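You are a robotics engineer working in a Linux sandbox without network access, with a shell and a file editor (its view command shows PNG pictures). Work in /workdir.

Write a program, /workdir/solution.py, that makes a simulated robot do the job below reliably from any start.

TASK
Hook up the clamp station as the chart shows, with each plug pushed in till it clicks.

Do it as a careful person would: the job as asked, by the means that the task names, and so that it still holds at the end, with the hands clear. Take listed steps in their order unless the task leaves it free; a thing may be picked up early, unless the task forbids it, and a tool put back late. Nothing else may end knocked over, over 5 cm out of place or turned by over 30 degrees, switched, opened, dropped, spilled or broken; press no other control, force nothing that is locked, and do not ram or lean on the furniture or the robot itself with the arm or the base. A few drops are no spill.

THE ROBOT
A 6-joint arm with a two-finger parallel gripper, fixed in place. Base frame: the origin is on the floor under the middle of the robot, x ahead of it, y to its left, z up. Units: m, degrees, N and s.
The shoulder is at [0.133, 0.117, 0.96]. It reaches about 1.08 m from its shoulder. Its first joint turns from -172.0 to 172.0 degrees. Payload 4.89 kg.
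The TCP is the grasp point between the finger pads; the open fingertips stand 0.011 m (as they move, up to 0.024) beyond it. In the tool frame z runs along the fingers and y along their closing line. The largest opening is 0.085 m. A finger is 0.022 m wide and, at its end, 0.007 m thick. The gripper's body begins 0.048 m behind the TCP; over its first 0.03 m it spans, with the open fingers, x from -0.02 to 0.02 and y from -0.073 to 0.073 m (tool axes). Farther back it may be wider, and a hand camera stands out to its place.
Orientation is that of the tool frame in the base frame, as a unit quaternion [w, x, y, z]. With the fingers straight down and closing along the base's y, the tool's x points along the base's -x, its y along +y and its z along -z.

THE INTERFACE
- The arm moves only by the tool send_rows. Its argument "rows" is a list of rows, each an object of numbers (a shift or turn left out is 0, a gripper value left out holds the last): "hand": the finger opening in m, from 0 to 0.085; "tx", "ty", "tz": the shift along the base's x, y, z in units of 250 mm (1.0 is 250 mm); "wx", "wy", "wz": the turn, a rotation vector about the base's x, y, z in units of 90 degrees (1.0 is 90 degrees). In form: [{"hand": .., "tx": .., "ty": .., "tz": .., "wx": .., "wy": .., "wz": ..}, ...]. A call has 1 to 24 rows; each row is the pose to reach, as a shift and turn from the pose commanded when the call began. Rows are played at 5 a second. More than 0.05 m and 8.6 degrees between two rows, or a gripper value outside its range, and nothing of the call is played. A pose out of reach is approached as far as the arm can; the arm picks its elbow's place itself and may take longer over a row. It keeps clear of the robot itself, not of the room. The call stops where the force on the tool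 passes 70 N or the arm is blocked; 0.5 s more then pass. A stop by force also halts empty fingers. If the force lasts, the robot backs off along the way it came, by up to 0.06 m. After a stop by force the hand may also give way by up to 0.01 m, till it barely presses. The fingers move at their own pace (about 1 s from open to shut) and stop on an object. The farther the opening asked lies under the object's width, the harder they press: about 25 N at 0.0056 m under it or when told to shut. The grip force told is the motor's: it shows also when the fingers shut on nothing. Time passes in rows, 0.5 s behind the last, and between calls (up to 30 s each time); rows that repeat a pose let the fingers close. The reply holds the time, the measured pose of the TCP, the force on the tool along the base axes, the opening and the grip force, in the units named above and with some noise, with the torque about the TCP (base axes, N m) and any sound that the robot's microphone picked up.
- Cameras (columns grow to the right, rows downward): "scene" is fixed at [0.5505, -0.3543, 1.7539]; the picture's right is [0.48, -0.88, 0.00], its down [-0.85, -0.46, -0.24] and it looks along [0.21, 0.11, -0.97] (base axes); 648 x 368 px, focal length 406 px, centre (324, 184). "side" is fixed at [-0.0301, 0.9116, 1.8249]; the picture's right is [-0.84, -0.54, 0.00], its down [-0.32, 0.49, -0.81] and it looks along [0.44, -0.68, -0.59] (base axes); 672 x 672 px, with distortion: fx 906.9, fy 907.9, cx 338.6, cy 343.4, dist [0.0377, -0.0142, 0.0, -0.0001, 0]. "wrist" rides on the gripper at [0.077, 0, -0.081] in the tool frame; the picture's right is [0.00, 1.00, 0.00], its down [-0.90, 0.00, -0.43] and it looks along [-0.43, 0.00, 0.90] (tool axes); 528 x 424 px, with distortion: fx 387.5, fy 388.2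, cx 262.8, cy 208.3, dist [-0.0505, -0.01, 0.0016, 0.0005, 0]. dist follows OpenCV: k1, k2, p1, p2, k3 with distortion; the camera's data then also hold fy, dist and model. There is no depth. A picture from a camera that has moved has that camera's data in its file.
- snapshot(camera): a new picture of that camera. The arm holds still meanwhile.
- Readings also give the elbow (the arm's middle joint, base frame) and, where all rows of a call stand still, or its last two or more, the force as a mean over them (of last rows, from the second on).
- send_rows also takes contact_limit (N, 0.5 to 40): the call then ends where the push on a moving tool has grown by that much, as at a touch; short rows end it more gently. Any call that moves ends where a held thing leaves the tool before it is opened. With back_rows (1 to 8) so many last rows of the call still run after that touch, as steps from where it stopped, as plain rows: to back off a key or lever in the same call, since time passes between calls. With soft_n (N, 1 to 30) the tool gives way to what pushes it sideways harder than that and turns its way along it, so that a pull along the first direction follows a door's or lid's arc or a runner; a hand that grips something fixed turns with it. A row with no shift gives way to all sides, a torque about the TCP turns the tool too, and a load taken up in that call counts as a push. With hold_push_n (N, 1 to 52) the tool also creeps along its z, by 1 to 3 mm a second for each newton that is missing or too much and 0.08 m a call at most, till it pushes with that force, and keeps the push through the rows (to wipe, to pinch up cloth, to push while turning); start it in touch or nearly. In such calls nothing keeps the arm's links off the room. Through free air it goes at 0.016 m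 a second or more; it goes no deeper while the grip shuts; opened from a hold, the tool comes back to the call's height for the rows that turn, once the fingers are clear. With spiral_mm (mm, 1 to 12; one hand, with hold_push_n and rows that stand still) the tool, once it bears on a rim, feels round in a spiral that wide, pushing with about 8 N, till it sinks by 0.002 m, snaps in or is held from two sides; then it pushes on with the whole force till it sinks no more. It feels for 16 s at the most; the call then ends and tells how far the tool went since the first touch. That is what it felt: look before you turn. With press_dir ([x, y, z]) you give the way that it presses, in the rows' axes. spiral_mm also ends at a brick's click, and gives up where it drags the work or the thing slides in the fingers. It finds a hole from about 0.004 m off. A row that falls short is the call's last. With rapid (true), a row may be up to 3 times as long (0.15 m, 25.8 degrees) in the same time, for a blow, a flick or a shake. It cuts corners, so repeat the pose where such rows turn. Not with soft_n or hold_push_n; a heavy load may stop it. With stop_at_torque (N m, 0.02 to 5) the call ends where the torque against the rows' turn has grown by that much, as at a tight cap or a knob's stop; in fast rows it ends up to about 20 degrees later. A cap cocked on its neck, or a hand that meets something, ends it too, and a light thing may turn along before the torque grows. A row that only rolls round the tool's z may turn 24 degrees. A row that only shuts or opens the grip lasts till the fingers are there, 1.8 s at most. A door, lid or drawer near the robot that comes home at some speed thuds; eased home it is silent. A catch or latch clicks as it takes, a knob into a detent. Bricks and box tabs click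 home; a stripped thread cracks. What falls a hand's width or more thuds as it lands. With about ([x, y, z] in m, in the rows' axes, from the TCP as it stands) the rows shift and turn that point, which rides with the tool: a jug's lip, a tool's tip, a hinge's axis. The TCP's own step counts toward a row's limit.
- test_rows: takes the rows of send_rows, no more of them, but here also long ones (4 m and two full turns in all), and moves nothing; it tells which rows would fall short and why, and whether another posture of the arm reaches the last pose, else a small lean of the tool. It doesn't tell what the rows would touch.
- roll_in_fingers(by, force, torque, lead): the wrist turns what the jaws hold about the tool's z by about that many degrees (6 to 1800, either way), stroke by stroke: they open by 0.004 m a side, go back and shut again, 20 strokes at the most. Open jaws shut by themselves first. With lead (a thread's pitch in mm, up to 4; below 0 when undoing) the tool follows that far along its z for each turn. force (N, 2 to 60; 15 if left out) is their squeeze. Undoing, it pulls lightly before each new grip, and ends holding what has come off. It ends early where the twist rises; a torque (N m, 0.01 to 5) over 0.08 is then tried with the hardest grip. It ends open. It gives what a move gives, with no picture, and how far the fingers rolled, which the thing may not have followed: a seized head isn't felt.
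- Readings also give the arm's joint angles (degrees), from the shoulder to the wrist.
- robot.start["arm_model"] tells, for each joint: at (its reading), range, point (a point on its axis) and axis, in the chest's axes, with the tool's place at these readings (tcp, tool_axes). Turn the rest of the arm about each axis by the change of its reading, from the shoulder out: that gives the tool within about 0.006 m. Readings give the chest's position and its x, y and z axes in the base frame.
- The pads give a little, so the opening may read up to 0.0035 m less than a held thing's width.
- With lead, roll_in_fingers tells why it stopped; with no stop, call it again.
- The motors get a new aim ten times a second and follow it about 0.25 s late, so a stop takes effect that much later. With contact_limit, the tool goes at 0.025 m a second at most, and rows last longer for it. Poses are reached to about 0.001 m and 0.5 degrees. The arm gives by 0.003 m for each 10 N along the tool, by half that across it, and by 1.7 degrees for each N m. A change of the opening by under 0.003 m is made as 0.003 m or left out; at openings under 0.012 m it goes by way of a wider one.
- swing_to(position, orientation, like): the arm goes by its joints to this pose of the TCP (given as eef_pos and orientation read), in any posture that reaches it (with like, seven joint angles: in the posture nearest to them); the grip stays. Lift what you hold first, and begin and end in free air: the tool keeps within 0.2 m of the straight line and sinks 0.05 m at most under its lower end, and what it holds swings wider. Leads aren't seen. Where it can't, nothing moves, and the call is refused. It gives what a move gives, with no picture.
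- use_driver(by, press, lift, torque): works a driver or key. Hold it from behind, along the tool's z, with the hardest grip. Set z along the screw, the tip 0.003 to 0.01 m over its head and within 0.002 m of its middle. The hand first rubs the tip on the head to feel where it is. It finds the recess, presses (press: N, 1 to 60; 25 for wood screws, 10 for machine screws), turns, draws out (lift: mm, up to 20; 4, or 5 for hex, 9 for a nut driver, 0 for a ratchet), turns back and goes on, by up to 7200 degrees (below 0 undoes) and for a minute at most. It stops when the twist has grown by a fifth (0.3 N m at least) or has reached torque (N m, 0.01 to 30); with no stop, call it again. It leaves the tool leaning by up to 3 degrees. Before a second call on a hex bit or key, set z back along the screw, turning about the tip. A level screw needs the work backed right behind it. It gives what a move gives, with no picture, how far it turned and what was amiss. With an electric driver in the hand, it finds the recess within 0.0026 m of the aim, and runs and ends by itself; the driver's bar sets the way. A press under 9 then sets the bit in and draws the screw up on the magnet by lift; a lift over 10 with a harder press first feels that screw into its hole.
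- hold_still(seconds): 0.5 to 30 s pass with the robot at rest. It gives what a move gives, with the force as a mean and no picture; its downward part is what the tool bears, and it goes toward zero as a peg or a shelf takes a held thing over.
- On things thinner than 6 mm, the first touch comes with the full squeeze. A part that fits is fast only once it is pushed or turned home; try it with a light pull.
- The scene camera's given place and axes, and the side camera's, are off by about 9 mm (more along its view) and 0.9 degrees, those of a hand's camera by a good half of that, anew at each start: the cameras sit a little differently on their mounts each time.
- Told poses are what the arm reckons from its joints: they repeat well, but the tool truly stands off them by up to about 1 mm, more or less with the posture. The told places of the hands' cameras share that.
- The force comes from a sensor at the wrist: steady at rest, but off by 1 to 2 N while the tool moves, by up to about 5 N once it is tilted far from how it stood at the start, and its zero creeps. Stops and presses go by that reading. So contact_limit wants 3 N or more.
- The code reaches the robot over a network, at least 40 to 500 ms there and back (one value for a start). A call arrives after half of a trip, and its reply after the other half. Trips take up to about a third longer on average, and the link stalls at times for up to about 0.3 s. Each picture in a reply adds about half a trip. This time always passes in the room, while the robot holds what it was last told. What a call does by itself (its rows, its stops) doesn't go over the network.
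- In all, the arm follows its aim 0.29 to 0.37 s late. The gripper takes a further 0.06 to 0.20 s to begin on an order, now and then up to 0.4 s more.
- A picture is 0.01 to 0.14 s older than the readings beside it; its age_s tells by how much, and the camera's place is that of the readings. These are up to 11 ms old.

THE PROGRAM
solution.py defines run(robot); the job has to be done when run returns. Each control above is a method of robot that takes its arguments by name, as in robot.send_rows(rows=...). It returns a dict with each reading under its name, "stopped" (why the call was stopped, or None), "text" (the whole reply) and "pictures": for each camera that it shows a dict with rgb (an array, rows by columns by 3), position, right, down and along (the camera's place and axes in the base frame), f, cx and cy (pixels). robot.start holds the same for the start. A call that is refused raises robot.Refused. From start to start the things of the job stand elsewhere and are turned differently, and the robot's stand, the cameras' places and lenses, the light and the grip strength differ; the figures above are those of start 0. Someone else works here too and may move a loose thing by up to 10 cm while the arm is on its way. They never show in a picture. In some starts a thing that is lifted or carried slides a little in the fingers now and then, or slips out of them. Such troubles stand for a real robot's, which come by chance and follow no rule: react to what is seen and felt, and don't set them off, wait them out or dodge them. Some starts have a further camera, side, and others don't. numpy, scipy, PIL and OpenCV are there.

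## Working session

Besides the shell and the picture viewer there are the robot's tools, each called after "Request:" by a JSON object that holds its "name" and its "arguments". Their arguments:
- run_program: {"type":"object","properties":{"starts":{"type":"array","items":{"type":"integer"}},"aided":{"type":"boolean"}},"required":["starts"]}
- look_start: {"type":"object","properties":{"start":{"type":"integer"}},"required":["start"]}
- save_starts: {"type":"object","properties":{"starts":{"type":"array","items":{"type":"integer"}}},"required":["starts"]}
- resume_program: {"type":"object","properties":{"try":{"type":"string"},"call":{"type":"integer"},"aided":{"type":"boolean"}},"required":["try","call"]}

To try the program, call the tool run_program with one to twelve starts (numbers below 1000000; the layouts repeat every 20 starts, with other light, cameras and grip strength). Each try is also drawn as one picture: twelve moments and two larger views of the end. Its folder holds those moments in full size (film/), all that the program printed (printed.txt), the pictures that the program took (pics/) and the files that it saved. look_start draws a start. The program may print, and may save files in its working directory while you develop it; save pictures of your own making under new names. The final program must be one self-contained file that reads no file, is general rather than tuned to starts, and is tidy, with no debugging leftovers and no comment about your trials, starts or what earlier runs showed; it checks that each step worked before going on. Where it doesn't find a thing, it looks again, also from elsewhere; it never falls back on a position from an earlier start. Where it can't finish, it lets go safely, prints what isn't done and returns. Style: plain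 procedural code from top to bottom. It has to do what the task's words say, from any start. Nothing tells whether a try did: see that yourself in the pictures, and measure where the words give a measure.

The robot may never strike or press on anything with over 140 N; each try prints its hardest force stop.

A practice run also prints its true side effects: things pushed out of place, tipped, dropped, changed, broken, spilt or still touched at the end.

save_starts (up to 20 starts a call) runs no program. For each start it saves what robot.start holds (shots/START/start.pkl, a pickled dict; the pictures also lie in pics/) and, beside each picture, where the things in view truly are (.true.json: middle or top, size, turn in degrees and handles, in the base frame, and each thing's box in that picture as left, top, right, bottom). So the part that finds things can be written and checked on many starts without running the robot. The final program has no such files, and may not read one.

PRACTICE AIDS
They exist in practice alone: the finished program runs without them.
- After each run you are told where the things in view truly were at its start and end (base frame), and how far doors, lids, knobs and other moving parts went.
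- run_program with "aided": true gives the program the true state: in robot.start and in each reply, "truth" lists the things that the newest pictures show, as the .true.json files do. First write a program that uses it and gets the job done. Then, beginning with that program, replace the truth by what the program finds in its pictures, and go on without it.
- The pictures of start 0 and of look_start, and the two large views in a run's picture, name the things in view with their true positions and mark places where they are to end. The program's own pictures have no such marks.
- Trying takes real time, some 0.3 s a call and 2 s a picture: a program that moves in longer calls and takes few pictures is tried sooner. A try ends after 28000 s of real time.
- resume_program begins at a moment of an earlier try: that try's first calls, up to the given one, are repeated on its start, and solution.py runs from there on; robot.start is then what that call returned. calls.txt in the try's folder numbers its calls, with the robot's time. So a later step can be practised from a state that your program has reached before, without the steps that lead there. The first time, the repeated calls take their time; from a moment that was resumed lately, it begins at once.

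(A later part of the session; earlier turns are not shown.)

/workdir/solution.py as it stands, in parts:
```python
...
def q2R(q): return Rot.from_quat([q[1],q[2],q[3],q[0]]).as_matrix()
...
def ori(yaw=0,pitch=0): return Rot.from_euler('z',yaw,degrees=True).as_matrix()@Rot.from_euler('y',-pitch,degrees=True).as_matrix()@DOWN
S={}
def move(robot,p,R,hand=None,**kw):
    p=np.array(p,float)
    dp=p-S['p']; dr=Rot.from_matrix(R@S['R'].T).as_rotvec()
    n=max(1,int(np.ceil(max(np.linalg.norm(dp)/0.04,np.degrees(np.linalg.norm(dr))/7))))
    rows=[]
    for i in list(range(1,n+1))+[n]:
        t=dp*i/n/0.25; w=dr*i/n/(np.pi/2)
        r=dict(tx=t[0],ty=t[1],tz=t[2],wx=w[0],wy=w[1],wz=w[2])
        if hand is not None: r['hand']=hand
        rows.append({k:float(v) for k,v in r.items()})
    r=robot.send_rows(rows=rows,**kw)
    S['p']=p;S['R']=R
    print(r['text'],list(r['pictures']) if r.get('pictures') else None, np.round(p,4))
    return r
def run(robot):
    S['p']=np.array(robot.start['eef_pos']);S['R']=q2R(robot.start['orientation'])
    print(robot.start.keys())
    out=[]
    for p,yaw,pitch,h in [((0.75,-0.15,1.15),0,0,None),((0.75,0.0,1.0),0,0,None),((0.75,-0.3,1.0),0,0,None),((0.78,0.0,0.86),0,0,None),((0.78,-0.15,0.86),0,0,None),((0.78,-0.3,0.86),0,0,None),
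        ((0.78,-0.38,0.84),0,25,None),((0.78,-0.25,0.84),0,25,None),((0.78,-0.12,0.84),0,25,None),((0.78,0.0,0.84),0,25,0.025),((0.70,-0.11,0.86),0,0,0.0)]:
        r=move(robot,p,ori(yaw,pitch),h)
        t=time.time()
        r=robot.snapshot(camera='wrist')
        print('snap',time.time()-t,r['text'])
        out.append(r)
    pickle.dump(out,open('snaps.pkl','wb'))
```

View /workdir/v/a.png

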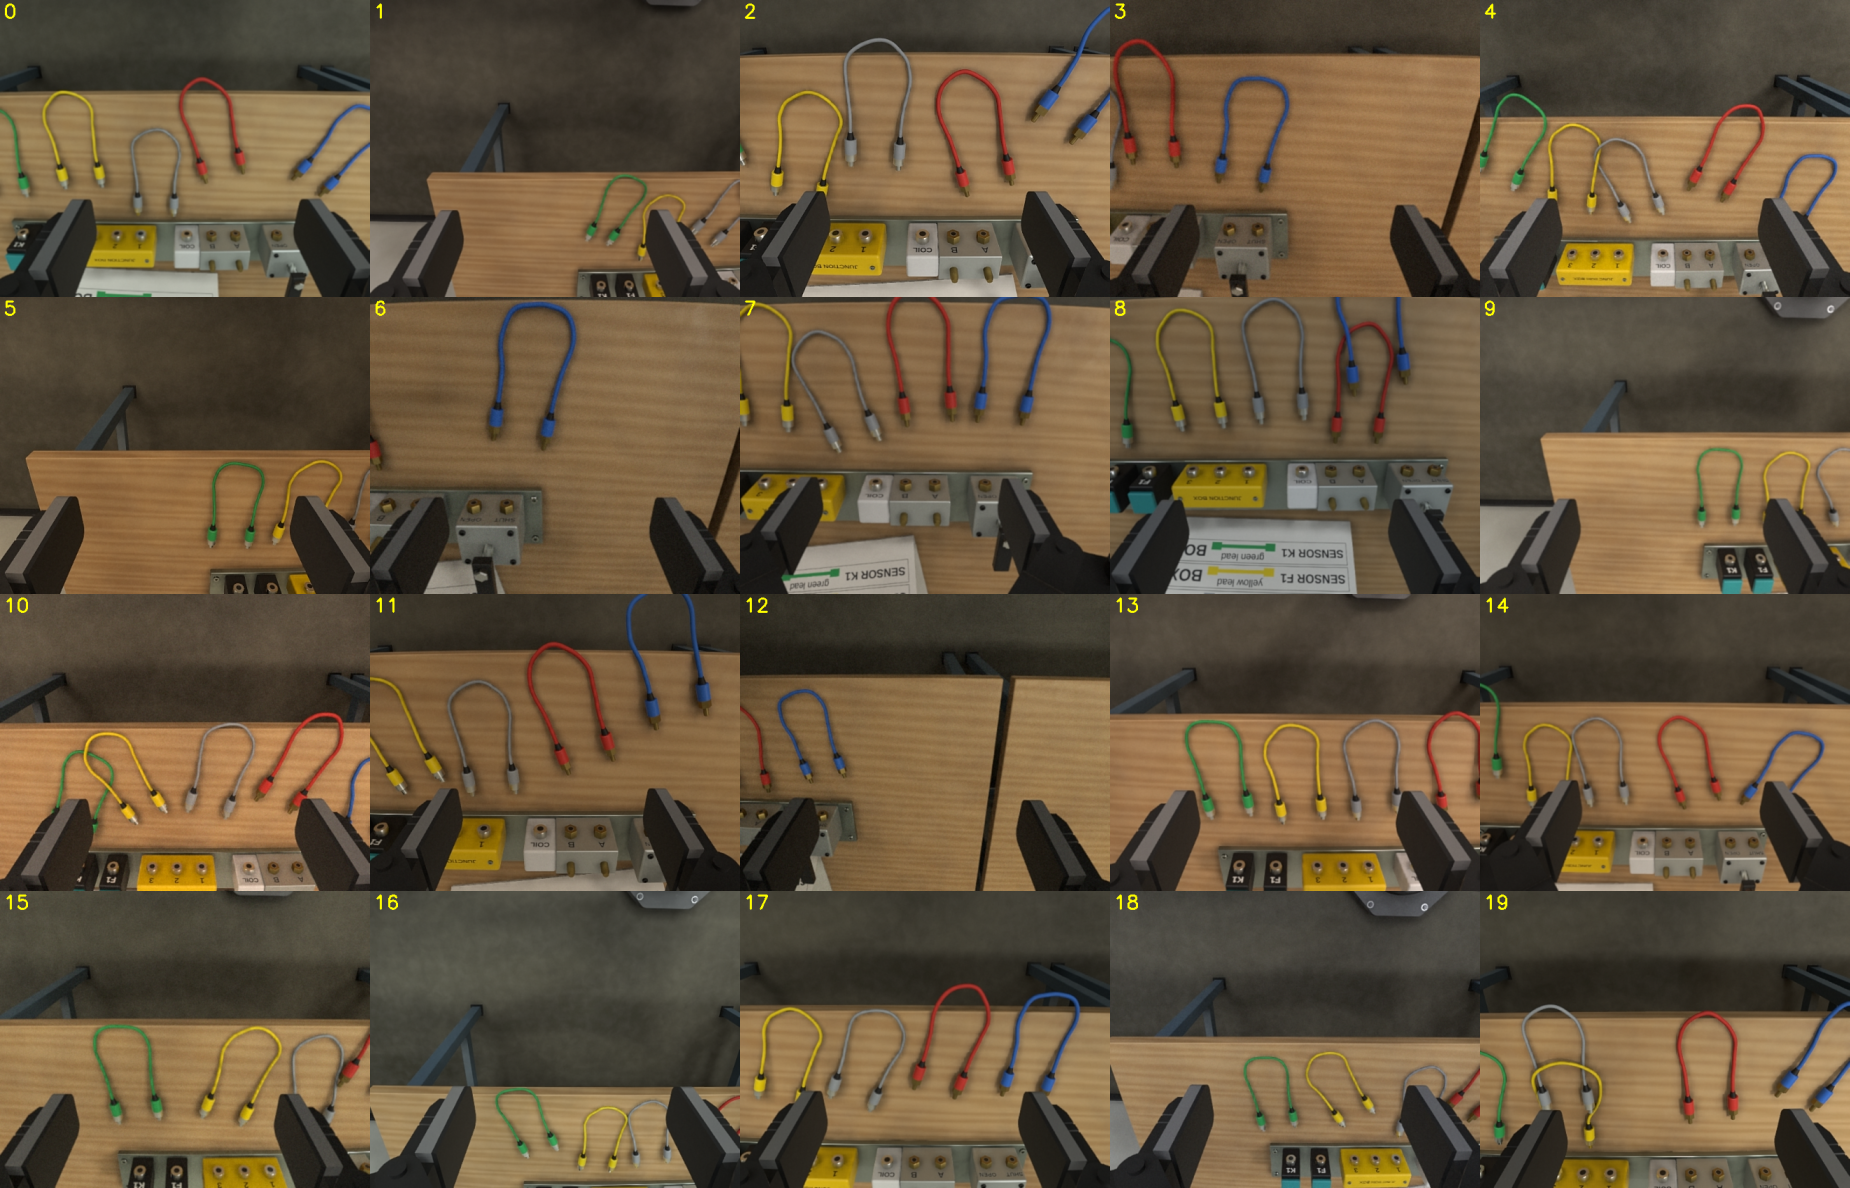

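```bash
mkdir -p /workdir/dev; cd /workdir; cat > dev/tri0.py <<'EOF'
import pickle,numpy as np,cv2
o=pickle.load(open('runs/002_start0/snaps.pkl','rb'))
print(o[1]['taken'],{k:v for k,v in o[1]['pictures']['wrist'].items() if k!='rgb'})
P=[r['pictures']['wrist'] for r in o]
obs={'1':[(1,10,242),(2,350,240),(5,411,323),(7,318,284),(8,40,281)],
'COIL':[(1,103,241),(2,453,240),(4,290,323),(8,226,282),(7,507,283)],
'B':[(1,156,240),(2,505,240),(4,385,323),(8,329,282),(9,68,283)],
'A':[(1,211,240),(3,172,322),(8,429,282),(9,167,283)],
'OPEN':[(1,304,239),(3,335,322)],
'SHUT':[(1,358,239),(9,442,283)],
'K1':[(2,82,240),(6,98,279)],'F1':[(2,155,240),(6,239,281)],'3':[(2,242,240),(5,227,324),(6,401,281),(7,117,282)],'2':[(2,296,240),(5,321,324),(7,217,284),(6,498,280)]}
for n,L in obs.items():
    A=np.zeros((3,3));b=np.zeros(3);rs=[]
    for i,u,v in L:
        p=P[i];K=np.array([[p['f'],0,p['cx']],[0,p['fy'],p['cy']],[0,0,1]])
        x,y=cv2.undistortPoints(np.array([[[u,v]]],float),K,p['dist'])[0,0]
        d=x*p['right']+y*p['down']+p['along'];d/=np.linalg.norm(d)
        M=np.eye(3)-np.outer(d,d);A+=M;b+=M@p['position'];rs.append((M,p['position']))
    X=np.linalg.solve(A,b);print(n,X.round(4),[round(1000*np.linalg.norm(M@(X-c)),1) for M,c in rs])
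a=np.hstack([cv2.resize(P[4]['rgb'][150:280,70:290,::-1],None,fx=4,fy=4,interpolation=cv2.INTER_CUBIC),cv2.resize(P[3]['rgb'][0:130,290:510,::-1],None,fx=4,fy=4,interpolation=cv2.INTER_CUBIC)])
b=np.hstack([cv2.resize(P[8]['rgb'][230:360,170:390,::-1],None,fx=4,fy=4,interpolation=cv2.INTER_CUBIC),cv2.resize(P[5]['rgb'][30:160,80:300,::-1],None,fx=4,fy=4,interpolation=cv2.INTER_CUBIC)])
cv2.imwrite('v/a.png',np.vstack([a,b]))
EOF
python3 dev/tri0.py
```

```text
 {'position': array([0.6734, 0.0013, 1.0816]), 'right': array([2.e-03, 1.e+00, 8.e-04]), 'down': array([ 0.9013, -0.0022,  0.4334]), 'along': array([ 4.334e-01, -1.000e-04, -9.013e-01]), 'f': 387.5, 'cx': 262.8, 'cy': 208.3, 'fy': 388.2, 'dist': array([-0.0505, -0.01  ,  0.0016,  0.0005,  0.    ]), 'model': 'radial', 'age_s': 0.052}
1 [ 0.8415 -0.2239  0.7918] [np.float64(3.4), np.float64(1.0), np.float64(2.2), np.float64(1.1), np.float64(3.4)]
COIL [ 0.8392 -0.1352  0.7941] [np.float64(3.2), np.float64(2.2), np.float64(1.9), np.float64(2.0), np.float64(2.8)]
B [ 0.8387 -0.0893  0.7947] [np.float64(2.4), np.float64(2.6), np.float64(1.7), np.float64(2.4), np.float64(2.4)]
A [ 0.8379 -0.0429  0.7942] [np.float64(3.2), np.float64(1.5), np.float64(2.3), np.float64(1.2)]
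OPEN [0.8467 0.0388 0.7832] [np.float64(1.1), np.float64(1.1)]
SHUT [0.8408 0.085  0.7928] [np.float64(1.9), np.float64(1.9)]
K1 [ 0.8443 -0.4599  0.7883] [np.float64(0.8), np.float64(0.8)]
F1 [ 0.8426 -0.3918  0.7906] [np.float64(1.1), np.float64(1.1)]
3 [ 0.838  -0.3165  0.7936] [np.float64(2.9), np.float64(0.8), np.float64(2.1), np.float64(1.9)]
2 [ 0.8381 -0.2698  0.7937] [np.float64(2.9), np.float64(0.9), np.float64(1.1), np.float64(2.3)]
```

View /workdir/v/a.png

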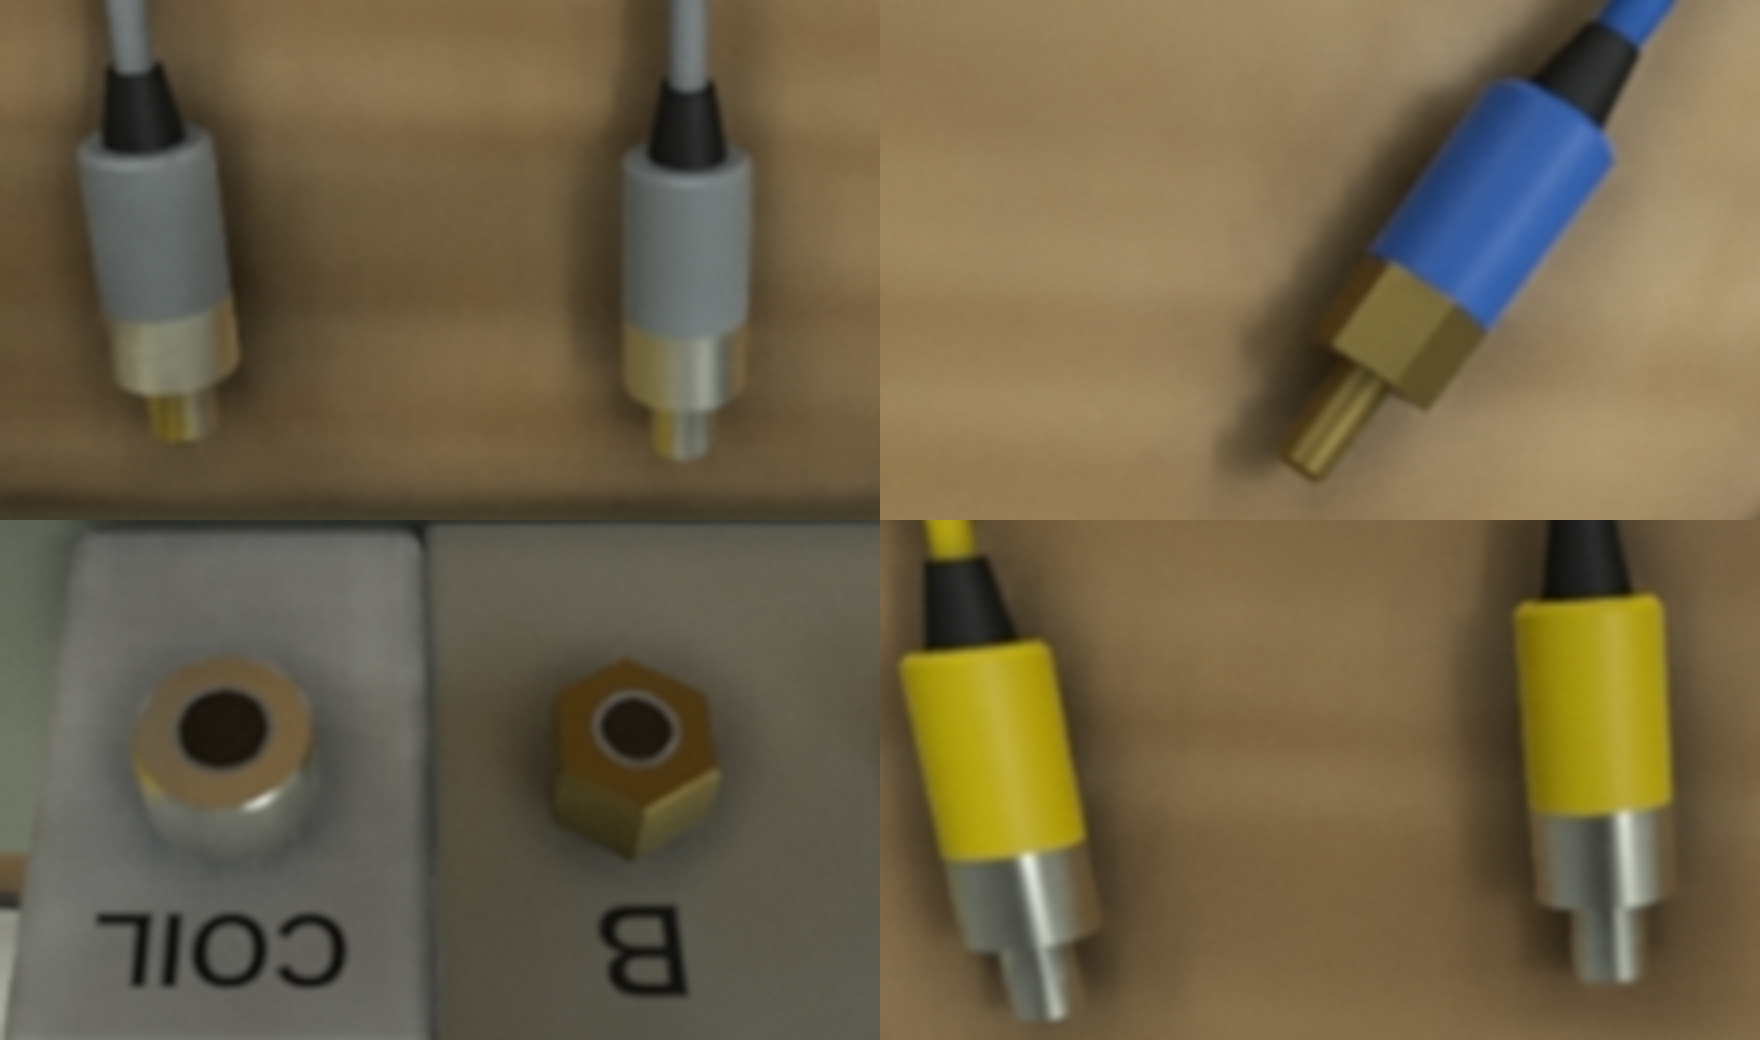

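```bash
cd /workdir; python3 - <<'EOF'
s=open('solution.py').read()
i=s.index('def run(robot)')
s=s[:i].replace("    print(r['text'],list(r['pictures']) if r.get('pictures') else None, np.round(p,4))\n","")+'''def run(robot):
    S['p']=np.array(robot.start['eef_pos']);S['R']=q2R(robot.start['orientation'])
    out=[]
    for p,yaw,pitch,h in [((0.60,-0.17,1.25),0,0,None)]:
        r=move(robot,p,ori(yaw,pitch),h)
        r=robot.snapshot(camera='wrist')
        out.append(r)
    pickle.dump(out,open('snaps.pkl','wb'))
'''
open('solution.py','w').write(s)
EOF
```

```text
(no output)
```

Request:
{"name": "run_program", "arguments": {"starts": [1,3,4,8,9,12,14,15], "aided": true}}

```text
start 1: the program ran to its end; ended at 4 s after 2 calls; force stops 0; side effects: none; picture: runs/003_start1/film.png
truly, at the start (base frame, m): blue hose middle [0.643, 0.154, 0.744]; blue plug middle [0.718, 0.229, 0.748], turned -65.0 degrees; blue plug middle [0.749, 0.164, 0.748], turned -65.0 degrees; red hose middle [0.61, -0.018, 0.746]; red plug middle [0.683, 0.059, 0.748], turned -63.0 degrees; red plug middle [0.714, 0.003, 0.749], turned -60.0 degrees; grey lead middle [0.635, -0.064, 0.744]; grey plug middle [0.739, -0.082, 0.748], turned -120.0 degrees; grey plug middle [0.703, -0.144, 0.748], turned -120.0 degrees; yellow lead middle [0.679, -0.227, 0.744]; yellow plug middle [0.778, -0.194, 0.748], turned -91.0 degrees; yellow plug middle [0.778, -0.262, 0.748], turned -90.0 degrees; green lead middle [0.628, -0.325, 0.744]; green plug middle [0.729, -0.335, 0.748], turned -115.0 degrees; green plug middle [0.712, -0.387, 0.748], turned -108.0 degrees
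truly, at the end (base frame, m): blue hose middle [0.643, 0.154, 0.744]; blue plug middle [0.718, 0.229, 0.748], turned -65.0 degrees; blue plug middle [0.749, 0.164, 0.748], turned -65.0 degrees; red hose middle [0.61, -0.018, 0.746]; red plug middle [0.683, 0.059, 0.748], turned -63.0 degrees; red plug middle [0.714, 0.003, 0.749], turned -60.0 degrees; grey lead middle [0.635, -0.064, 0.744]; grey plug middle [0.739, -0.082, 0.748], turned -120.0 degrees; grey plug middle [0.703, -0.144, 0.748], turned -120.0 degrees; yellow lead middle [0.679, -0.227, 0.744]; yellow plug middle [0.778, -0.194, 0.748], turned -91.0 degrees; yellow plug middle [0.778, -0.262, 0.748], turned -90.0 degrees; green lead middle [0.628, -0.325, 0.744]; green plug middle [0.729, -0.335, 0.748], turned -115.0 degrees; green plug middle [0.712, -0.387, 0.748], turned -108.0 degrees

start 3: the program ran to its end; ended at 3 s after 2 calls; force stops 0; side effects: none; picture: runs/003_start3/film.png
truly, at the start (base frame, m): blue hose middle [0.514, 0.129, 0.744]; blue plug middle [0.621, 0.138, 0.748], turned -105.0 degrees; blue plug middle [0.602, 0.068, 0.748], turned -105.0 degrees; red hose middle [0.469, -0.03, 0.744]; red plug middle [0.573, -0.002, 0.748], turned -95.0 degrees; red plug middle [0.567, -0.074, 0.748], turned -95.0 degrees; grey lead middle [0.512, -0.124, 0.744]; grey plug middle [0.617, -0.122, 0.748], turned -109.0 degrees; grey plug middle [0.594, -0.19, 0.748], turned -109.0 degrees; yellow lead middle [0.517, -0.274, 0.744]; yellow plug middle [0.622, -0.262, 0.748], turned -104.0 degrees; yellow plug middle [0.605, -0.332, 0.748], turned -104.0 degrees; green lead middle [0.515, -0.421, 0.744]; green plug middle [0.621, -0.423, 0.748],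 turned -111.0 degrees; green plug middle [0.595, -0.49, 0.748], turned -111.0 degrees
truly, at the end (base frame, m): blue hose middle [0.514, 0.129, 0.744]; blue plug middle [0.621, 0.138, 0.748], turned -105.0 degrees; blue plug middle [0.602, 0.068, 0.748], turned -105.0 degrees; red hose middle [0.469, -0.03, 0.744]; red plug middle [0.573, -0.002, 0.748], turned -95.0 degrees; red plug middle [0.567, -0.074, 0.748], turned -95.0 degrees; grey lead middle [0.512, -0.124, 0.744]; grey plug middle [0.617, -0.122, 0.748], turned -109.0 degrees; grey plug middle [0.594, -0.19, 0.748], turned -109.0 degrees; yellow lead middle [0.517, -0.274, 0.744]; yellow plug middle [0.622, -0.262, 0.748], turned -104.0 degrees; yellow plug middle [0.605, -0.332, 0.748], turned -104.0 degrees; green lead middle [0.515, -0.421, 0.744]; green plug middle [0.621, -0.423, 0.748], turned -111.0 degrees; green plug middle [0.595, -0.49, 0.748], turned -111.0 degrees

start 4: the program ran to its end; ended at 2 s after 2 calls; force stops 0; side effects: none; picture: runs/003_start4/film.png
truly, at the start (base frame, m): blue hose middle [0.75, 0.141, 0.744]; blue plug middle [0.856, 0.147, 0.748], turned -106.0 degrees; blue plug middle [0.836, 0.078, 0.748], turned -106.0 degrees; red hose middle [0.66, -0.011, 0.744]; red plug middle [0.767, -0.015, 0.748], turned -112.0 degrees; red plug middle [0.74, -0.082, 0.748], turned -112.0 degrees; grey lead middle [0.714, -0.216, 0.747]; grey plug middle [0.797, -0.149, 0.748], turned -71.0 degrees; grey plug middle [0.818, -0.218, 0.748], turned -69.0 degrees; yellow lead middle [0.692, -0.303, 0.745]; yellow plug middle [0.795, -0.282, 0.749], turned -101.0 degrees; yellow plug middle [0.784, -0.358, 0.748], turned -99.0 degrees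; green lead middle [0.639, -0.397, 0.743]; green plug middle [0.743, -0.419, 0.748], turned -122.0 degrees; green plug middle [0.705, -0.48, 0.748], turned -121.0 degrees
truly, at the end (base frame, m): blue hose middle [0.75, 0.141, 0.744]; blue plug middle [0.856, 0.147, 0.748], turned -106.0 degrees; blue plug middle [0.836, 0.078, 0.748], turned -106.0 degrees; red hose middle [0.66, -0.011, 0.744]; red plug middle [0.767, -0.015, 0.748], turned -112.0 degrees; red plug middle [0.74, -0.082, 0.748], turned -112.0 degrees; grey lead middle [0.714, -0.216, 0.747]; grey plug middle [0.797, -0.149, 0.748], turned -71.0 degrees; grey plug middle [0.818, -0.218, 0.748], turned -69.0 degrees; yellow lead middle [0.692, -0.303, 0.745]; yellow plug middle [0.795, -0.282, 0.749], turned -101.0 degrees; yellow plug middle [0.784, -0.358, 0.748], turned -99.0 degrees; green lead middle [0.639, -0.397, 0.743]; green plug middle [0.743, -0.419, 0.748], turned -122.0 degrees; green plug middle [0.705, -0.48, 0.748], turned -121.0 degrees

start 8: the program ran to its end; ended at 2 s after 2 calls; force stops 0; side effects: none; picture: runs/003_start8/film.png
truly, at the start (base frame, m): blue hose middle [0.492, 0.055, 0.745]; blue plug middle [0.58, 0.116, 0.748], turned -75.0 degrees; blue plug middle [0.599, 0.038, 0.749], turned -79.0 degrees; red hose middle [0.582, 0.055, 0.744]; red plug middle [0.683, 0.09, 0.748], turned -91.0 degrees; red plug middle [0.682, 0.017, 0.748], turned -91.0 degrees; grey lead middle [0.544, -0.084, 0.744]; grey plug middle [0.64, -0.04, 0.748], turned -85.0 degrees; grey plug middle [0.646, -0.111, 0.748], turned -85.0 degrees; yellow lead middle [0.557, -0.217, 0.744]; yellow plug middle [0.653, -0.174, 0.748], turned -86.0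 degrees; yellow plug middle [0.658, -0.246, 0.748], turned -86.0 degrees; green lead middle [0.585, -0.36, 0.744]; green plug middle [0.689, -0.344, 0.748], turned -102.0 degrees; green plug middle [0.675, -0.415, 0.748], turned -102.0 degrees
truly, at the end (base frame, m): blue hose middle [0.492, 0.055, 0.745]; blue plug middle [0.58, 0.116, 0.748], turned -75.0 degrees; blue plug middle [0.599, 0.038, 0.749], turned -79.0 degrees; red hose middle [0.582, 0.055, 0.744]; red plug middle [0.683, 0.09, 0.748], turned -91.0 degrees; red plug middle [0.682, 0.017, 0.748], turned -91.0 degrees; grey lead middle [0.544, -0.084, 0.744]; grey plug middle [0.64, -0.04, 0.748], turned -85.0 degrees; grey plug middle [0.646, -0.111, 0.748], turned -85.0 degrees; yellow lead middle [0.557, -0.217, 0.744]; yellow plug middle [0.653, -0.174, 0.748], turned -86.0 degrees; yellow plug middle [0.658, -0.246, 0.748], turned -86.0 degrees; green lead middle [0.585, -0.36, 0.744]; green plug middle [0.689, -0.344, 0.748], turned -102.0 degrees; green plug middle [0.675, -0.415, 0.748], turned -102.0 degrees

start 9: the program ran to its end; ended at 4 s after 2 calls; force stops 0; side effects: none; picture: runs/003_start9/film.png
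truly, at the start (base frame, m): blue hose middle [0.46, 0.168, 0.744]; blue plug middle [0.562, 0.138, 0.748], turned -126.0 degrees; blue plug middle [0.52, 0.08, 0.748], turned -126.0 degrees; red hose middle [0.522, -0.004, 0.744]; red plug middle [0.627, 0.015, 0.748], turned -99.0 degrees; red plug middle [0.616, -0.056, 0.748], turned -99.0 degrees; grey lead middle [0.508, -0.193, 0.744]; grey plug middle [0.578, -0.118, 0.748], turned -63.0 degrees; grey plug middle [0.615, -0.179, 0.748], turned -64.0 degrees; yellow lead middle [0.518, -0.304, 0.744]; yellow plug middle [0.616, -0.256, 0.748], turned -82.0 degrees; yellow plug middle [0.617, -0.328, 0.748], turned -83.0 degrees; green lead middle [0.508, -0.44, 0.744]; green plug middle [0.605, -0.398, 0.748], turned -87.0 degrees; green plug middle [0.609, -0.47, 0.748], turned -86.0 degrees
truly, at the end (base frame, m): blue hose middle [0.46, 0.168, 0.744]; blue plug middle [0.562, 0.138, 0.748], turned -126.0 degrees; blue plug middle [0.52, 0.08, 0.748], turned -126.0 degrees; red hose middle [0.522, -0.004, 0.744]; red plug middle [0.627, 0.015, 0.748], turned -99.0 degrees; red plug middle [0.616, -0.056, 0.748], turned -99.0 degrees; grey lead middle [0.508, -0.193, 0.744]; grey plug middle [0.578, -0.118, 0.748], turned -63.0 degrees; grey plug middle [0.615, -0.179, 0.748], turned -64.0 degrees; yellow lead middle [0.518, -0.304, 0.744]; yellow plug middle [0.616, -0.256, 0.748], turned -82.0 degrees; yellow plug middle [0.617, -0.328, 0.748], turned -83.0 degrees; green lead middle [0.508, -0.44, 0.744]; green plug middle [0.605, -0.398, 0.748], turned -87.0 degrees; green plug middle [0.609, -0.47, 0.748], turned -86.0 degrees

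start 12: the program ran to its end; ended at 3 s after 2 calls; force stops 0; side effects: none; picture: runs/003_start12/film.png
truly, at the start (base frame, m): blue hose middle [0.66, 0.008, 0.744]; blue plug middle [0.751, 0.063, 0.748], turned -79.0 degrees; blue plug middle [0.765, -0.008, 0.748], turned -79.0 degrees; red hose middle [0.688, -0.131, 0.744]; red plug middle [0.791, -0.099, 0.748], turned -92.0 degrees; red plug middle [0.788, -0.171, 0.748], turned -92.0 degrees; grey lead middle [0.632, -0.256, 0.744]; grey plug middle [0.728, -0.213, 0.748], turned -86.0 degrees; grey plug middle [0.733, -0.285, 0.748], turned -86.0 degrees; yellow lead middle [0.661, -0.398, 0.744]; yellow plug middle [0.755, -0.348, 0.748], turned -80.0 degrees; yellow plug middle [0.763, -0.418, 0.748], turned -82.0 degrees; green lead middle [0.621, -0.527, 0.744]; green plug middle [0.735, -0.491, 0.748], turned -92.0 degrees; green plug middle [0.686, -0.63, 0.748], turned -130.0 degrees
truly, at the end (base frame, m): blue hose middle [0.66, 0.008, 0.744]; blue plug middle [0.751, 0.063, 0.748], turned -79.0 degrees; blue plug middle [0.765, -0.008, 0.748], turned -79.0 degrees; red hose middle [0.688, -0.131, 0.744]; red plug middle [0.791, -0.099, 0.748], turned -92.0 degrees; red plug middle [0.788, -0.171, 0.748], turned -92.0 degrees; grey lead middle [0.632, -0.256, 0.744]; grey plug middle [0.728, -0.213, 0.748], turned -86.0 degrees; grey plug middle [0.733, -0.285, 0.748], turned -86.0 degrees; yellow lead middle [0.661, -0.398, 0.744]; yellow plug middle [0.755, -0.348, 0.748], turned -80.0 degrees; yellow plug middle [0.763, -0.418, 0.748], turned -82.0 degrees; green lead middle [0.621, -0.527, 0.744]; green plug middle [0.735, -0.491, 0.748], turned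 -92.0 degrees; green plug middle [0.686, -0.63, 0.748], turned -130.0 degrees

start 14: the program ran to its end; ended at 2 s after 2 calls; force stops 0; side effects: none; picture: runs/003_start14/film.png
truly, at the start (base frame, m): blue hose middle [0.73, 0.244, 0.744]; blue plug middle [0.836, 0.234, 0.748], turned -115.0 degrees; blue plug middle [0.805, 0.168, 0.748], turned -115.0 degrees; red hose middle [0.708, 0.037, 0.744]; red plug middle [0.793, 0.102, 0.748], turned -72.0 degrees; red plug middle [0.815, 0.034, 0.748], turned -72.0 degrees; grey lead middle [0.708, -0.122, 0.744]; grey plug middle [0.803, -0.078, 0.748], turned -85.0 degrees; grey plug middle [0.81, -0.149, 0.748], turned -85.0 degrees; yellow lead middle [0.721, -0.217, 0.744]; yellow plug middle [0.825, -0.194, 0.748], turned -97.0 degrees; yellow plug middle [0.815, -0.265, 0.748], turned -97.0 degrees; green lead middle [0.641, -0.337, 0.743]; green plug middle [0.745, -0.32, 0.748], turned -100.0 degrees; green plug middle [0.732, -0.39, 0.748], turned -100.0 degrees
truly, at the end (base frame, m): blue hose middle [0.73, 0.244, 0.744]; blue plug middle [0.836, 0.234, 0.748], turned -115.0 degrees; blue plug middle [0.805, 0.168, 0.748], turned -115.0 degrees; red hose middle [0.708, 0.037, 0.744]; red plug middle [0.793, 0.102, 0.748], turned -72.0 degrees; red plug middle [0.815, 0.034, 0.748], turned -72.0 degrees; grey lead middle [0.708, -0.122, 0.744]; grey plug middle [0.803, -0.078, 0.748], turned -85.0 degrees; grey plug middle [0.81, -0.149, 0.748], turned -85.0 degrees; yellow lead middle [0.721, -0.217, 0.744]; yellow plug middle [0.825, -0.194, 0.748], turned -97.0 degrees; yellow plug middle [0.815, -0.265, 0.748], turned -97.0 degrees; green lead middle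 [0.641, -0.337, 0.743]; green plug middle [0.745, -0.32, 0.748], turned -100.0 degrees; green plug middle [0.732, -0.39, 0.748], turned -100.0 degrees

start 15: the program ran to its end; ended at 3 s after 2 calls; force stops 0; side effects: none; picture: runs/003_start15/film.png
truly, at the start (base frame, m): blue hose middle [0.468, 0.224, 0.744]; blue plug middle [0.574, 0.226, 0.748], turned -109.0 degrees; blue plug middle [0.551, 0.158, 0.748], turned -109.0 degrees; red hose middle [0.426, 0.054, 0.743]; red plug middle [0.533, 0.056, 0.748], turned -109.0 degrees; red plug middle [0.51, -0.012, 0.748], turned -108.0 degrees; grey lead middle [0.503, -0.063, 0.744]; grey plug middle [0.605, -0.024, 0.748], turned -94.0 degrees; grey plug middle [0.6, -0.096, 0.748], turned -93.0 degrees; yellow lead middle [0.49, -0.18, 0.744]; yellow plug middle [0.595, -0.173, 0.748], turned -106.0 degrees; yellow plug middle [0.575, -0.243, 0.748], turned -106.0 degrees; green lead middle [0.485, -0.378, 0.744]; green plug middle [0.579, -0.329, 0.748], turned -83.0 degrees; green plug middle [0.588, -0.4, 0.748], turned -82.0 degrees
truly, at the end (base frame, m): blue hose middle [0.468, 0.224, 0.744]; blue plug middle [0.574, 0.226, 0.748], turned -109.0 degrees; blue plug middle [0.551, 0.158, 0.748], turned -109.0 degrees; red hose middle [0.426, 0.054, 0.743]; red plug middle [0.533, 0.056, 0.748], turned -109.0 degrees; red plug middle [0.51, -0.012, 0.748], turned -108.0 degrees; grey lead middle [0.503, -0.063, 0.744]; grey plug middle [0.605, -0.024, 0.748], turned -94.0 degrees; grey plug middle [0.6, -0.096, 0.748], turned -93.0 degrees; yellow lead middle [0.49, -0.18, 0.744]; yellow plug middle [0.595, -0.173, 0.748], turned -106.0 degrees; yellow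 plug middle [0.575, -0.243, 0.748], turned -106.0 degrees; green lead middle [0.485, -0.378, 0.744]; green plug middle [0.579, -0.329, 0.748], turned -83.0 degrees; green plug middle [0.588, -0.4, 0.748], turned -82.0 degrees
```

```bash
cd /workdir; python3 -c "
import pickle,numpy as np,cv2
ims=[]
for s in [1,3,4,8,9,12,14,15]:
    im=pickle.load(open(f'runs/003_start{s}/snaps.pkl','rb'))[0]['pictures']['wrist']['rgb'][:,:,::-1].copy()
    cv2.putText(im,str(s),(5,25),0,0.9,(0,255,255),2)
    ims.append(im)
cv2.imwrite('v/a.png',cv2.resize(np.vstack([np.hstack(ims[i*4:i*4+4]) for i in range(2)]),None,fx=.85,fy=.85,interpolation=cv2.INTER_AREA))
"
```

```text
(no output)
```

View /workdir/v/a.png

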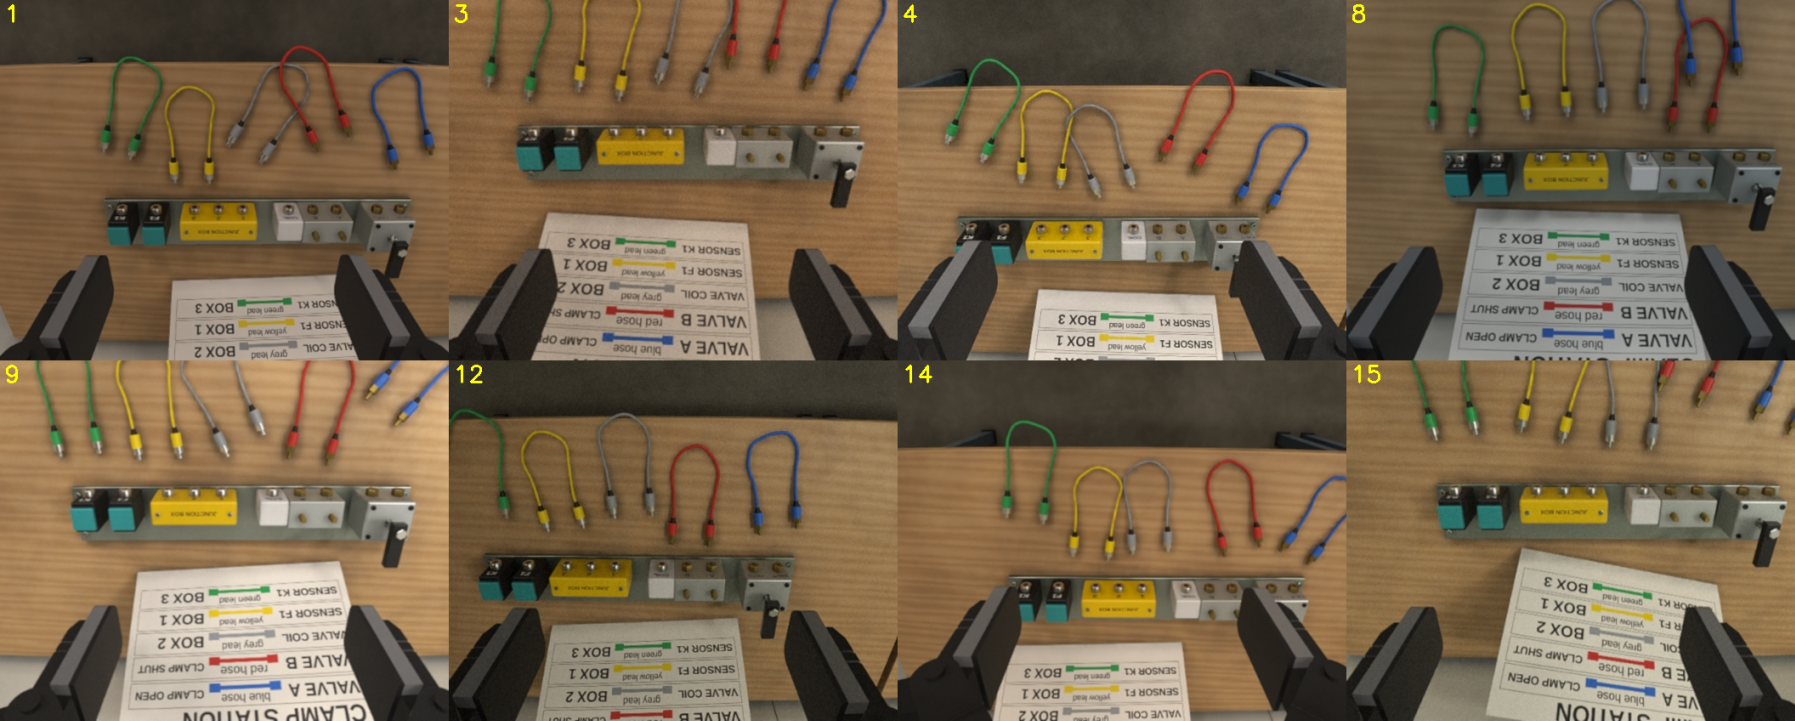

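```bash
cd /workdir; cat > dev/col.py <<'EOF'
import pickle,numpy as np,cv2,json,glob
def proj(p,X):
    Xc=(np.array(X)-p['position'])@np.c_[p['right'],p['down'],p['along']]
    K=np.array([[p['f'],0,p['cx']],[0,p['fy'],p['cy']],[0,0,1]])
    return cv2.projectPoints(Xc[None],np.zeros(3),np.zeros(3),K,p['dist'])[0][0,0]
for s in [1,3,4,8,9,12,14,15]:
    r=pickle.load(open(f'runs/003_start{s}/snaps.pkl','rb'))[0];p=r['pictures']['wrist']
    im=p['rgb'].astype(np.float32)
    hsv=cv2.cvtColor(cv2.GaussianBlur(im,(0,0),1)/255,cv2.COLOR_RGB2HSV)
    H,S_,V=hsv.transpose(2,0,1)
    out=[]
    for n,m in dict(wood=(H>15)&(H<40)&(S_>.3),yel=(H>42)&(H<65)&(S_>.7),teal=(H>160)&(H<200)&(S_>.5),green=(H>100)&(H<155)&(S_>.5),blue=(H>205)&(H<240)&(S_>.5),red=((H>345)|(H<10))&(S_>.6),white=(S_<.2)&(V>np.percentile(V[S_<.2],80))).items():
        out.append(f"{n} {np.median(im[m],0).astype(int)} h{np.median((H[m]+30)%360)-30:.0f} s{np.median(S_[m]):.2f}")
    print(s,' | '.join(out))
EOF
python3 dev/col.py
```

```text
1 wood [120  89  59] h30 s0.50 | yel [153 121  16] h45 s0.89 | teal [37 91 88] h176 s0.60 | green [ 38 101  51] h131 s0.58 | blue [ 39  62 107] h222 s0.54 | red [122  38  30] h7 s0.73 | white [175 161 148] h29 s0.15
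3 wood [133  98  63] h30 s0.52 | yel [172 132  17] h44 s0.90 | teal [ 42 104  97] h173 s0.60 | green [ 43 105  52] h128 s0.58 | blue [ 45  71 120] h219 s0.60 | red [140  44  34] h7 s0.73 | white [184 167 149] h31 s0.20
4 wood [150 116  79] h32 s0.47 | yel [188 153  25] h47 s0.86 | teal [ 48 116 112] h177 s0.58 | green [ 52 130  70] h132 s0.55 | blue [ 48  82 142] h220 s0.62 | red [160  54  43] h7 s0.71 | white [213 203 189] h34 s0.11
8 wood [105  86  62] h35 s0.40 | yel [136 117  19] h50 s0.85 | teal [31 88 91] h183 s0.66 | green [32 97 54] h139 s0.63 | blue [ 37  64 115] h220 s0.62 | red [98 35 30] h6 s0.68 | white [153 155 152] h101 s0.02
9 wood [169 131  90] h32 s0.46 | yel [210 171  27] h47 s0.86 | teal [ 54 138 134] h177 s0.61 | green [ 59 149  79] h132 s0.56 | blue [ 68 106 177] h220 s0.57 | red [172  61  51] h7 s0.69 | white [232 220 204] h34 s0.12
12 wood [122  94  61] h34 s0.49 | yel [135 110  12] h47 s0.90 | teal [31 87 80] h172 s0.63 | green [37 88 44] h127 s0.54 | blue [ 41  67 112] h218 s0.56 | red [127  41  32] h8 s0.74 | white [159 152 134] h42 s0.16
14 wood [144 108  71] h31 s0.51 | yel [179 141  20] h45 s0.89 | teal [ 47 113 106] h174 s0.58 | green [ 48 120  61] h129 s0.56 | blue [ 52  85 142] h219 s0.62 | red [146  48  36] h9 s0.74 | white [204 189 170] h33 s0.17
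15 wood [139 110  72] h34 s0.48 | yel [180 149  20] h48 s0.88 | teal [ 43 116 108] h174 s0.63 | green [ 48 127  64] h131 s0.56 | blue [ 54  90 148] h217 s0.58 | red [156  53  43] h6 s0.69 | white [199 192 172] h45 s0.13
```

```bash
cd /workdir; cat > dev/base.py <<'EOF'
import cv2
import numpy as np
from scipy.optimize import least_squares
from scipy.spatial.transform import Rotation

SOCKETS = {"CLAMP SHUT": 0.355, "CLAMP OPEN": 0.309, "VALVE A": 0.227, "VALVE B": 0.181, "VALVE COIL": 0.135,
           "BOX 1": 0.046, "BOX 2": 0.0, "BOX 3": -0.046, "SENSOR F1": -0.122, "SENSOR K1": -0.190}
HOSE_SOCKETS = ("CLAMP SHUT", "CLAMP OPEN", "VALVE A", "VALVE B")
UP = np.array([0.0, 0.0, 1.0])
DOWN = np.diag([-1.0, 1.0, -1.0])
WOOD = np.array([1.29, 1.0, 0.69])

state = {}


def rot(axis, degrees):
    return Rotation.from_euler(axis, degrees, degrees=True).as_matrix()


def attitude(yaw, lean):
    return rot("z", yaw) @ rot("y", -lean) @ DOWN


def unit(v):
    return v / np.linalg.norm(v, axis=-1, keepdims=True)


def note(reply):
    w, x, y, z = reply["orientation"]
    state["p"] = np.array(reply["eef_pos"], float)
    state["R"] = Rotation.from_quat([x, y, z, w]).as_matrix()
    state["reply"] = reply
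    return reply


def row(shift, turn=(0, 0, 0), hand=None):
    values = [*(np.asarray(shift) / 0.25), *(np.asarray(turn) / (np.pi / 2))]
    out = dict(zip(("tx", "ty", "tz", "wx", "wy", "wz"), map(float, values)))
    if hand is not None:
        out["hand"] = float(hand)
    return out


def move(robot, p, R=None, hand=None, step=0.04, **options):
    R = state["R"] if R is None else R
    while True:
        shift = np.asarray(p) - state["p"]
        turn = Rotation.from_matrix(R @ state["R"].T).as_rotvec()
        n = int(max(np.linalg.norm(shift) / step, np.degrees(np.linalg.norm(turn)) / 8)) + 1
        parts = [i / n for i in range(1, n + 1)] + [1.0]
        reply = note(robot.send_rows(rows=[row(shift * s, turn * s, hand) for s in parts[:24]], **options))
        if reply["stopped"] or len(parts) <= 24:
            return reply


def make_view(picture):
    rgb = picture["rgb"].astype(np.float32) + 1
    hue, sat, _ = cv2.split(cv2.cvtColor(cv2.blur(rgb, (5, 5)) / 256, cv2.COLOR_RGB2HSV))
    wood = (hue > 22) & (hue < 40) & (sat > 0.33) & (sat < 0.62)
    if wood.mean() > 0.1:
        tint = np.median(rgb[wood], axis=0)
        state["gain"] = WOOD * 105 / tint
    return {"rgb": rgb * state.get("gain", np.ones(3)).astype(np.float32),
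            "C": np.array(picture["position"], float),
            "R": Rotation.from_matrix(np.column_stack([picture[k] for k in ("right", "down", "along")])).as_matrix(),
            "K": np.array([[picture["f"], 0, picture["cx"]], [0, picture["fy"], picture["cy"]], [0, 0, 1]]),
            "dist": np.array(picture["dist"], float)}


def look(robot):
    r = robot.snapshot(camera="wrist")
    state.setdefault("log", []).append(dict(r, p=state["p"], R=state["R"], gap=state["reply"]["finger_gap"], tag=state.get("tag"), time=state["reply"]["time"]))  # DEV
    return make_view(r["pictures"]["wrist"])


def camera(view, mount=None):
    mount = state["mount"] if mount is None else mount
    return view["C"] + view["R"] @ mount[:3], view["R"] @ Rotation.from_rotvec(mount[3:]).as_matrix()


def project(view, points, mount=None):
    C, R = camera(view, mount)
    q = (points - C) @ R
    depth = np.maximum(q[..., 2], 0.01)
    x, y = np.clip(q[..., 0] / depth, -1.3, 1.3), np.clip(q[..., 1] / depth, -1.3, 1.3)
    k1, k2, p1, p2, k3 = view["dist"]
    r2 = x * x + y * y
    radial = 1 + r2 * (k1 + r2 * (k2 + r2 * k3))
    u = x * radial + 2 * p1 * x * y + p2 * (r2 + 2 * x * x)
    v = y * radial + 2 * p2 * x * y + p1 * (r2 + 2 * y * y)
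    K = view["K"]
    return np.stack([K[0, 0] * u + K[0, 2], K[1, 1] * v + K[1, 2]], axis=-1)


def rays(view, pixels):
    flat = cv2.undistortPoints(np.asarray(pixels, float).reshape(-1, 1, 2), view["K"], view["dist"])[:, 0]
    return unit(np.column_stack([flat, np.ones(len(flat))]) @ camera(view)[1].T)


def on_level(view, pixels, z):
    C, d = camera(view)[0], rays(view, pixels)
    return C + d * ((z - C[2]) / d[:, 2:])


def sample(image, pixels, outside=0.0):
    grid = pixels.reshape(-1, pixels.shape[-2], 2).astype(np.float32)
    out = cv2.remap(image, grid, None, cv2.INTER_LINEAR, borderMode=cv2.BORDER_CONSTANT, borderValue=(outside,) * 3)
    return out.reshape(pixels.shape[:-1] + image.shape[2:])


def aim(target, distance, yaw, lean, below=0.0):
    R = attitude(yaw, lean)
    sight = rot("z", yaw) @ rot("y", -(lean + 25.7 + below)) @ -UP
    return target - sight * distance - R @ np.array([0.077, 0, -0.081]), R


def hsv(view, blur=1.0):
    return cv2.split(cv2.cvtColor(cv2.GaussianBlur(view["rgb"], (0, 0), blur) / 256, cv2.COLOR_RGB2HSV))


def blobs(mask, width):
    kernel = cv2.getStructuringElement(cv2.MORPH_ELLIPSE, (width, width))
    mask = cv2.morphologyEx(mask.astype(np.uint8), cv2.MORPH_CLOSE, np.ones((5, 5), np.uint8))
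    count, _, stats, centres = cv2.connectedComponentsWithStats(cv2.morphologyEx(mask, cv2.MORPH_OPEN, kernel))
    return sorted(((stats[i], centres[i]) for i in range(1, count)), key=lambda b: -b[0][4])


def landmarks(view):
    hue, sat, val = hsv(view)
    boxes = blobs((hue > 41) & (hue < 62) & (sat > 0.68) & (val > 0.15), 17)
    caps = blobs((hue > 160) & (hue < 200) & (sat > 0.42) & (val > 0.12), 9)
    return (boxes[0][1] if boxes else None), [c[1] for c in caps[:2]]


def intersect(views, pixels):
    A, b = np.zeros((3, 3)), np.zeros(3)
    for view, pixel in zip(views, pixels):
        d = rays(view, pixel)[0]
        across = np.eye(3) - np.outer(d, d)
        A, b = A + across, b + across @ camera(view)[0]
    return np.linalg.solve(A, b)


def station_point(local, pose=None):
    pose = state["station"] if pose is None else pose
    return pose[:3] + np.asarray(local) @ rot("z", pose[3]).T


def socket_point(name, pose=None):
    return station_point([0, SOCKETS[name], 0], pose)


def find_hole(view, name, reach):
    pitch = 0.00025
    radius = (0.0034 if name in HOSE_SOCKETS else 0.0045) / pitch
    k = int(0.0075 / pitch)
    n = int(reach / pitch) + k
    a, b = np.meshgrid(np.arange(-n, n + 1) * pitch, np.arange(-n, n + 1) * pitch)
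    points = station_point(np.stack([0 * a, SOCKETS[name] + a, b], axis=-1))
    pixels = project(view, points)
    u, v = pixels[n, n]
    if not (20 < u < 508 and 20 < v < 275):
        return None
    patch = np.log(sample(view["rgb"][..., 0].copy(), pixels) + 8)
    x, y = np.meshgrid(np.arange(-k, k + 1), np.arange(-k, k + 1))
    r, sector = np.hypot(x, y), (np.arctan2(y, x) // (np.pi / 4)) % 8

    def mean(region):
        return cv2.matchTemplate(patch, (region / region.sum()).astype(np.float32), cv2.TM_CCORR)

    ring = (r > radius + 1) & (r < radius + 9)
    steps = np.array([mean(ring & (sector == i)) - mean((r < radius - 1) & (sector == i)) for i in range(8)])
    i, j = np.unravel_index(np.argmax(steps.min(axis=0) + 0.3 * steps.mean(axis=0)), steps.shape[1:])
    if steps[:, i, j].min() < 0.2:
        return None
    angles = np.linspace(0, 2 * np.pi, 24, endpoint=False)
    spokes = np.column_stack([np.cos(angles), np.sin(angles)])
    radii = np.arange(radius - 6, radius + 6, 0.25)
    centre = np.array([j + k, i + k], float)
    for _ in range(3):
        profile = sample(patch, centre + spokes[:, None] * radii[:, None])
        rise = np.maximum(np.diff(profile, axis=1), 0) ** 2 + 1e-12
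        edge = rise @ radii[1:] / rise.sum(axis=1)
        centre += spokes.T @ edge * 2 / len(angles)
    return sample(pixels.astype(np.float32), centre[None, None])[0, 0].astype(float)


def adjust(sightings, guess):
    def residuals(x):
        errors = [project(view, socket_point(name, x[6:]), x[:6]) - pixel for view, name, pixel in sightings]
        prior = [x[:3] / 0.005, x[3:6] / 0.01, (x[6:] - guess) / [0.02, 0.02, 0.02, 5]]
        return np.concatenate(errors + prior)

    fit = least_squares(residuals, np.concatenate([state["mount"], state["station"]]), loss="soft_l1",
                        x_scale=[0.001] * 9 + [0.1])
    state["mount"], state["station"] = fit.x[:6], fit.x[6:]
    return np.linalg.norm(fit.fun[:2 * len(sightings)].reshape(-1, 2), axis=1)
EOF
cat > dev/exp_survey.py <<'EOF'

def run(robot):
    import pickle
    state.clear(); note(robot.start); state["mount"]=np.zeros(6)
    move(robot,[0.6,-0.17,1.25],attitude(0,0),hand=0.085)
    v1=look(robot); box,caps=landmarks(v1)
    c=on_level(v1,box,0.8)[0]
    move(robot,*aim(c+[0,-0.04,0],0.36,0,30))
    v2=look(robot); box2,caps2=landmarks(v2)
    c=intersect([v1,v2],[box,box2]); print('box',c,[on_level(v2,k,0.83)[0] for k in caps2])
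    state["station"]=np.array([c[0]-0.03,c[1],c[2]-0.005,0])
    for y,d,yaw,lean in [(0,0.24,0,25),(-0.12,0.22,0,25),(-0.12,0.24,-35,25),(-0.05,0.24,35,20),(0.0,0.24,0,5),(0.1,0.22,0,40),(0.15,0.24,-35,20),(0.22,0.24,35,25),(0.29,0.22,0,25),(0.27,0.24,0,5)]:
        p,R=aim(station_point([0,y,0]),d,yaw,lean)
        r=move(robot,p,R); print(p.round(4),r['eef_pos'],r['stopped'])
        look(robot)
    pickle.dump(state['log'],open('snaps.pkl','wb'))
EOF
cat dev/base.py dev/exp_survey.py > solution.py
```

```text
(no output)
```

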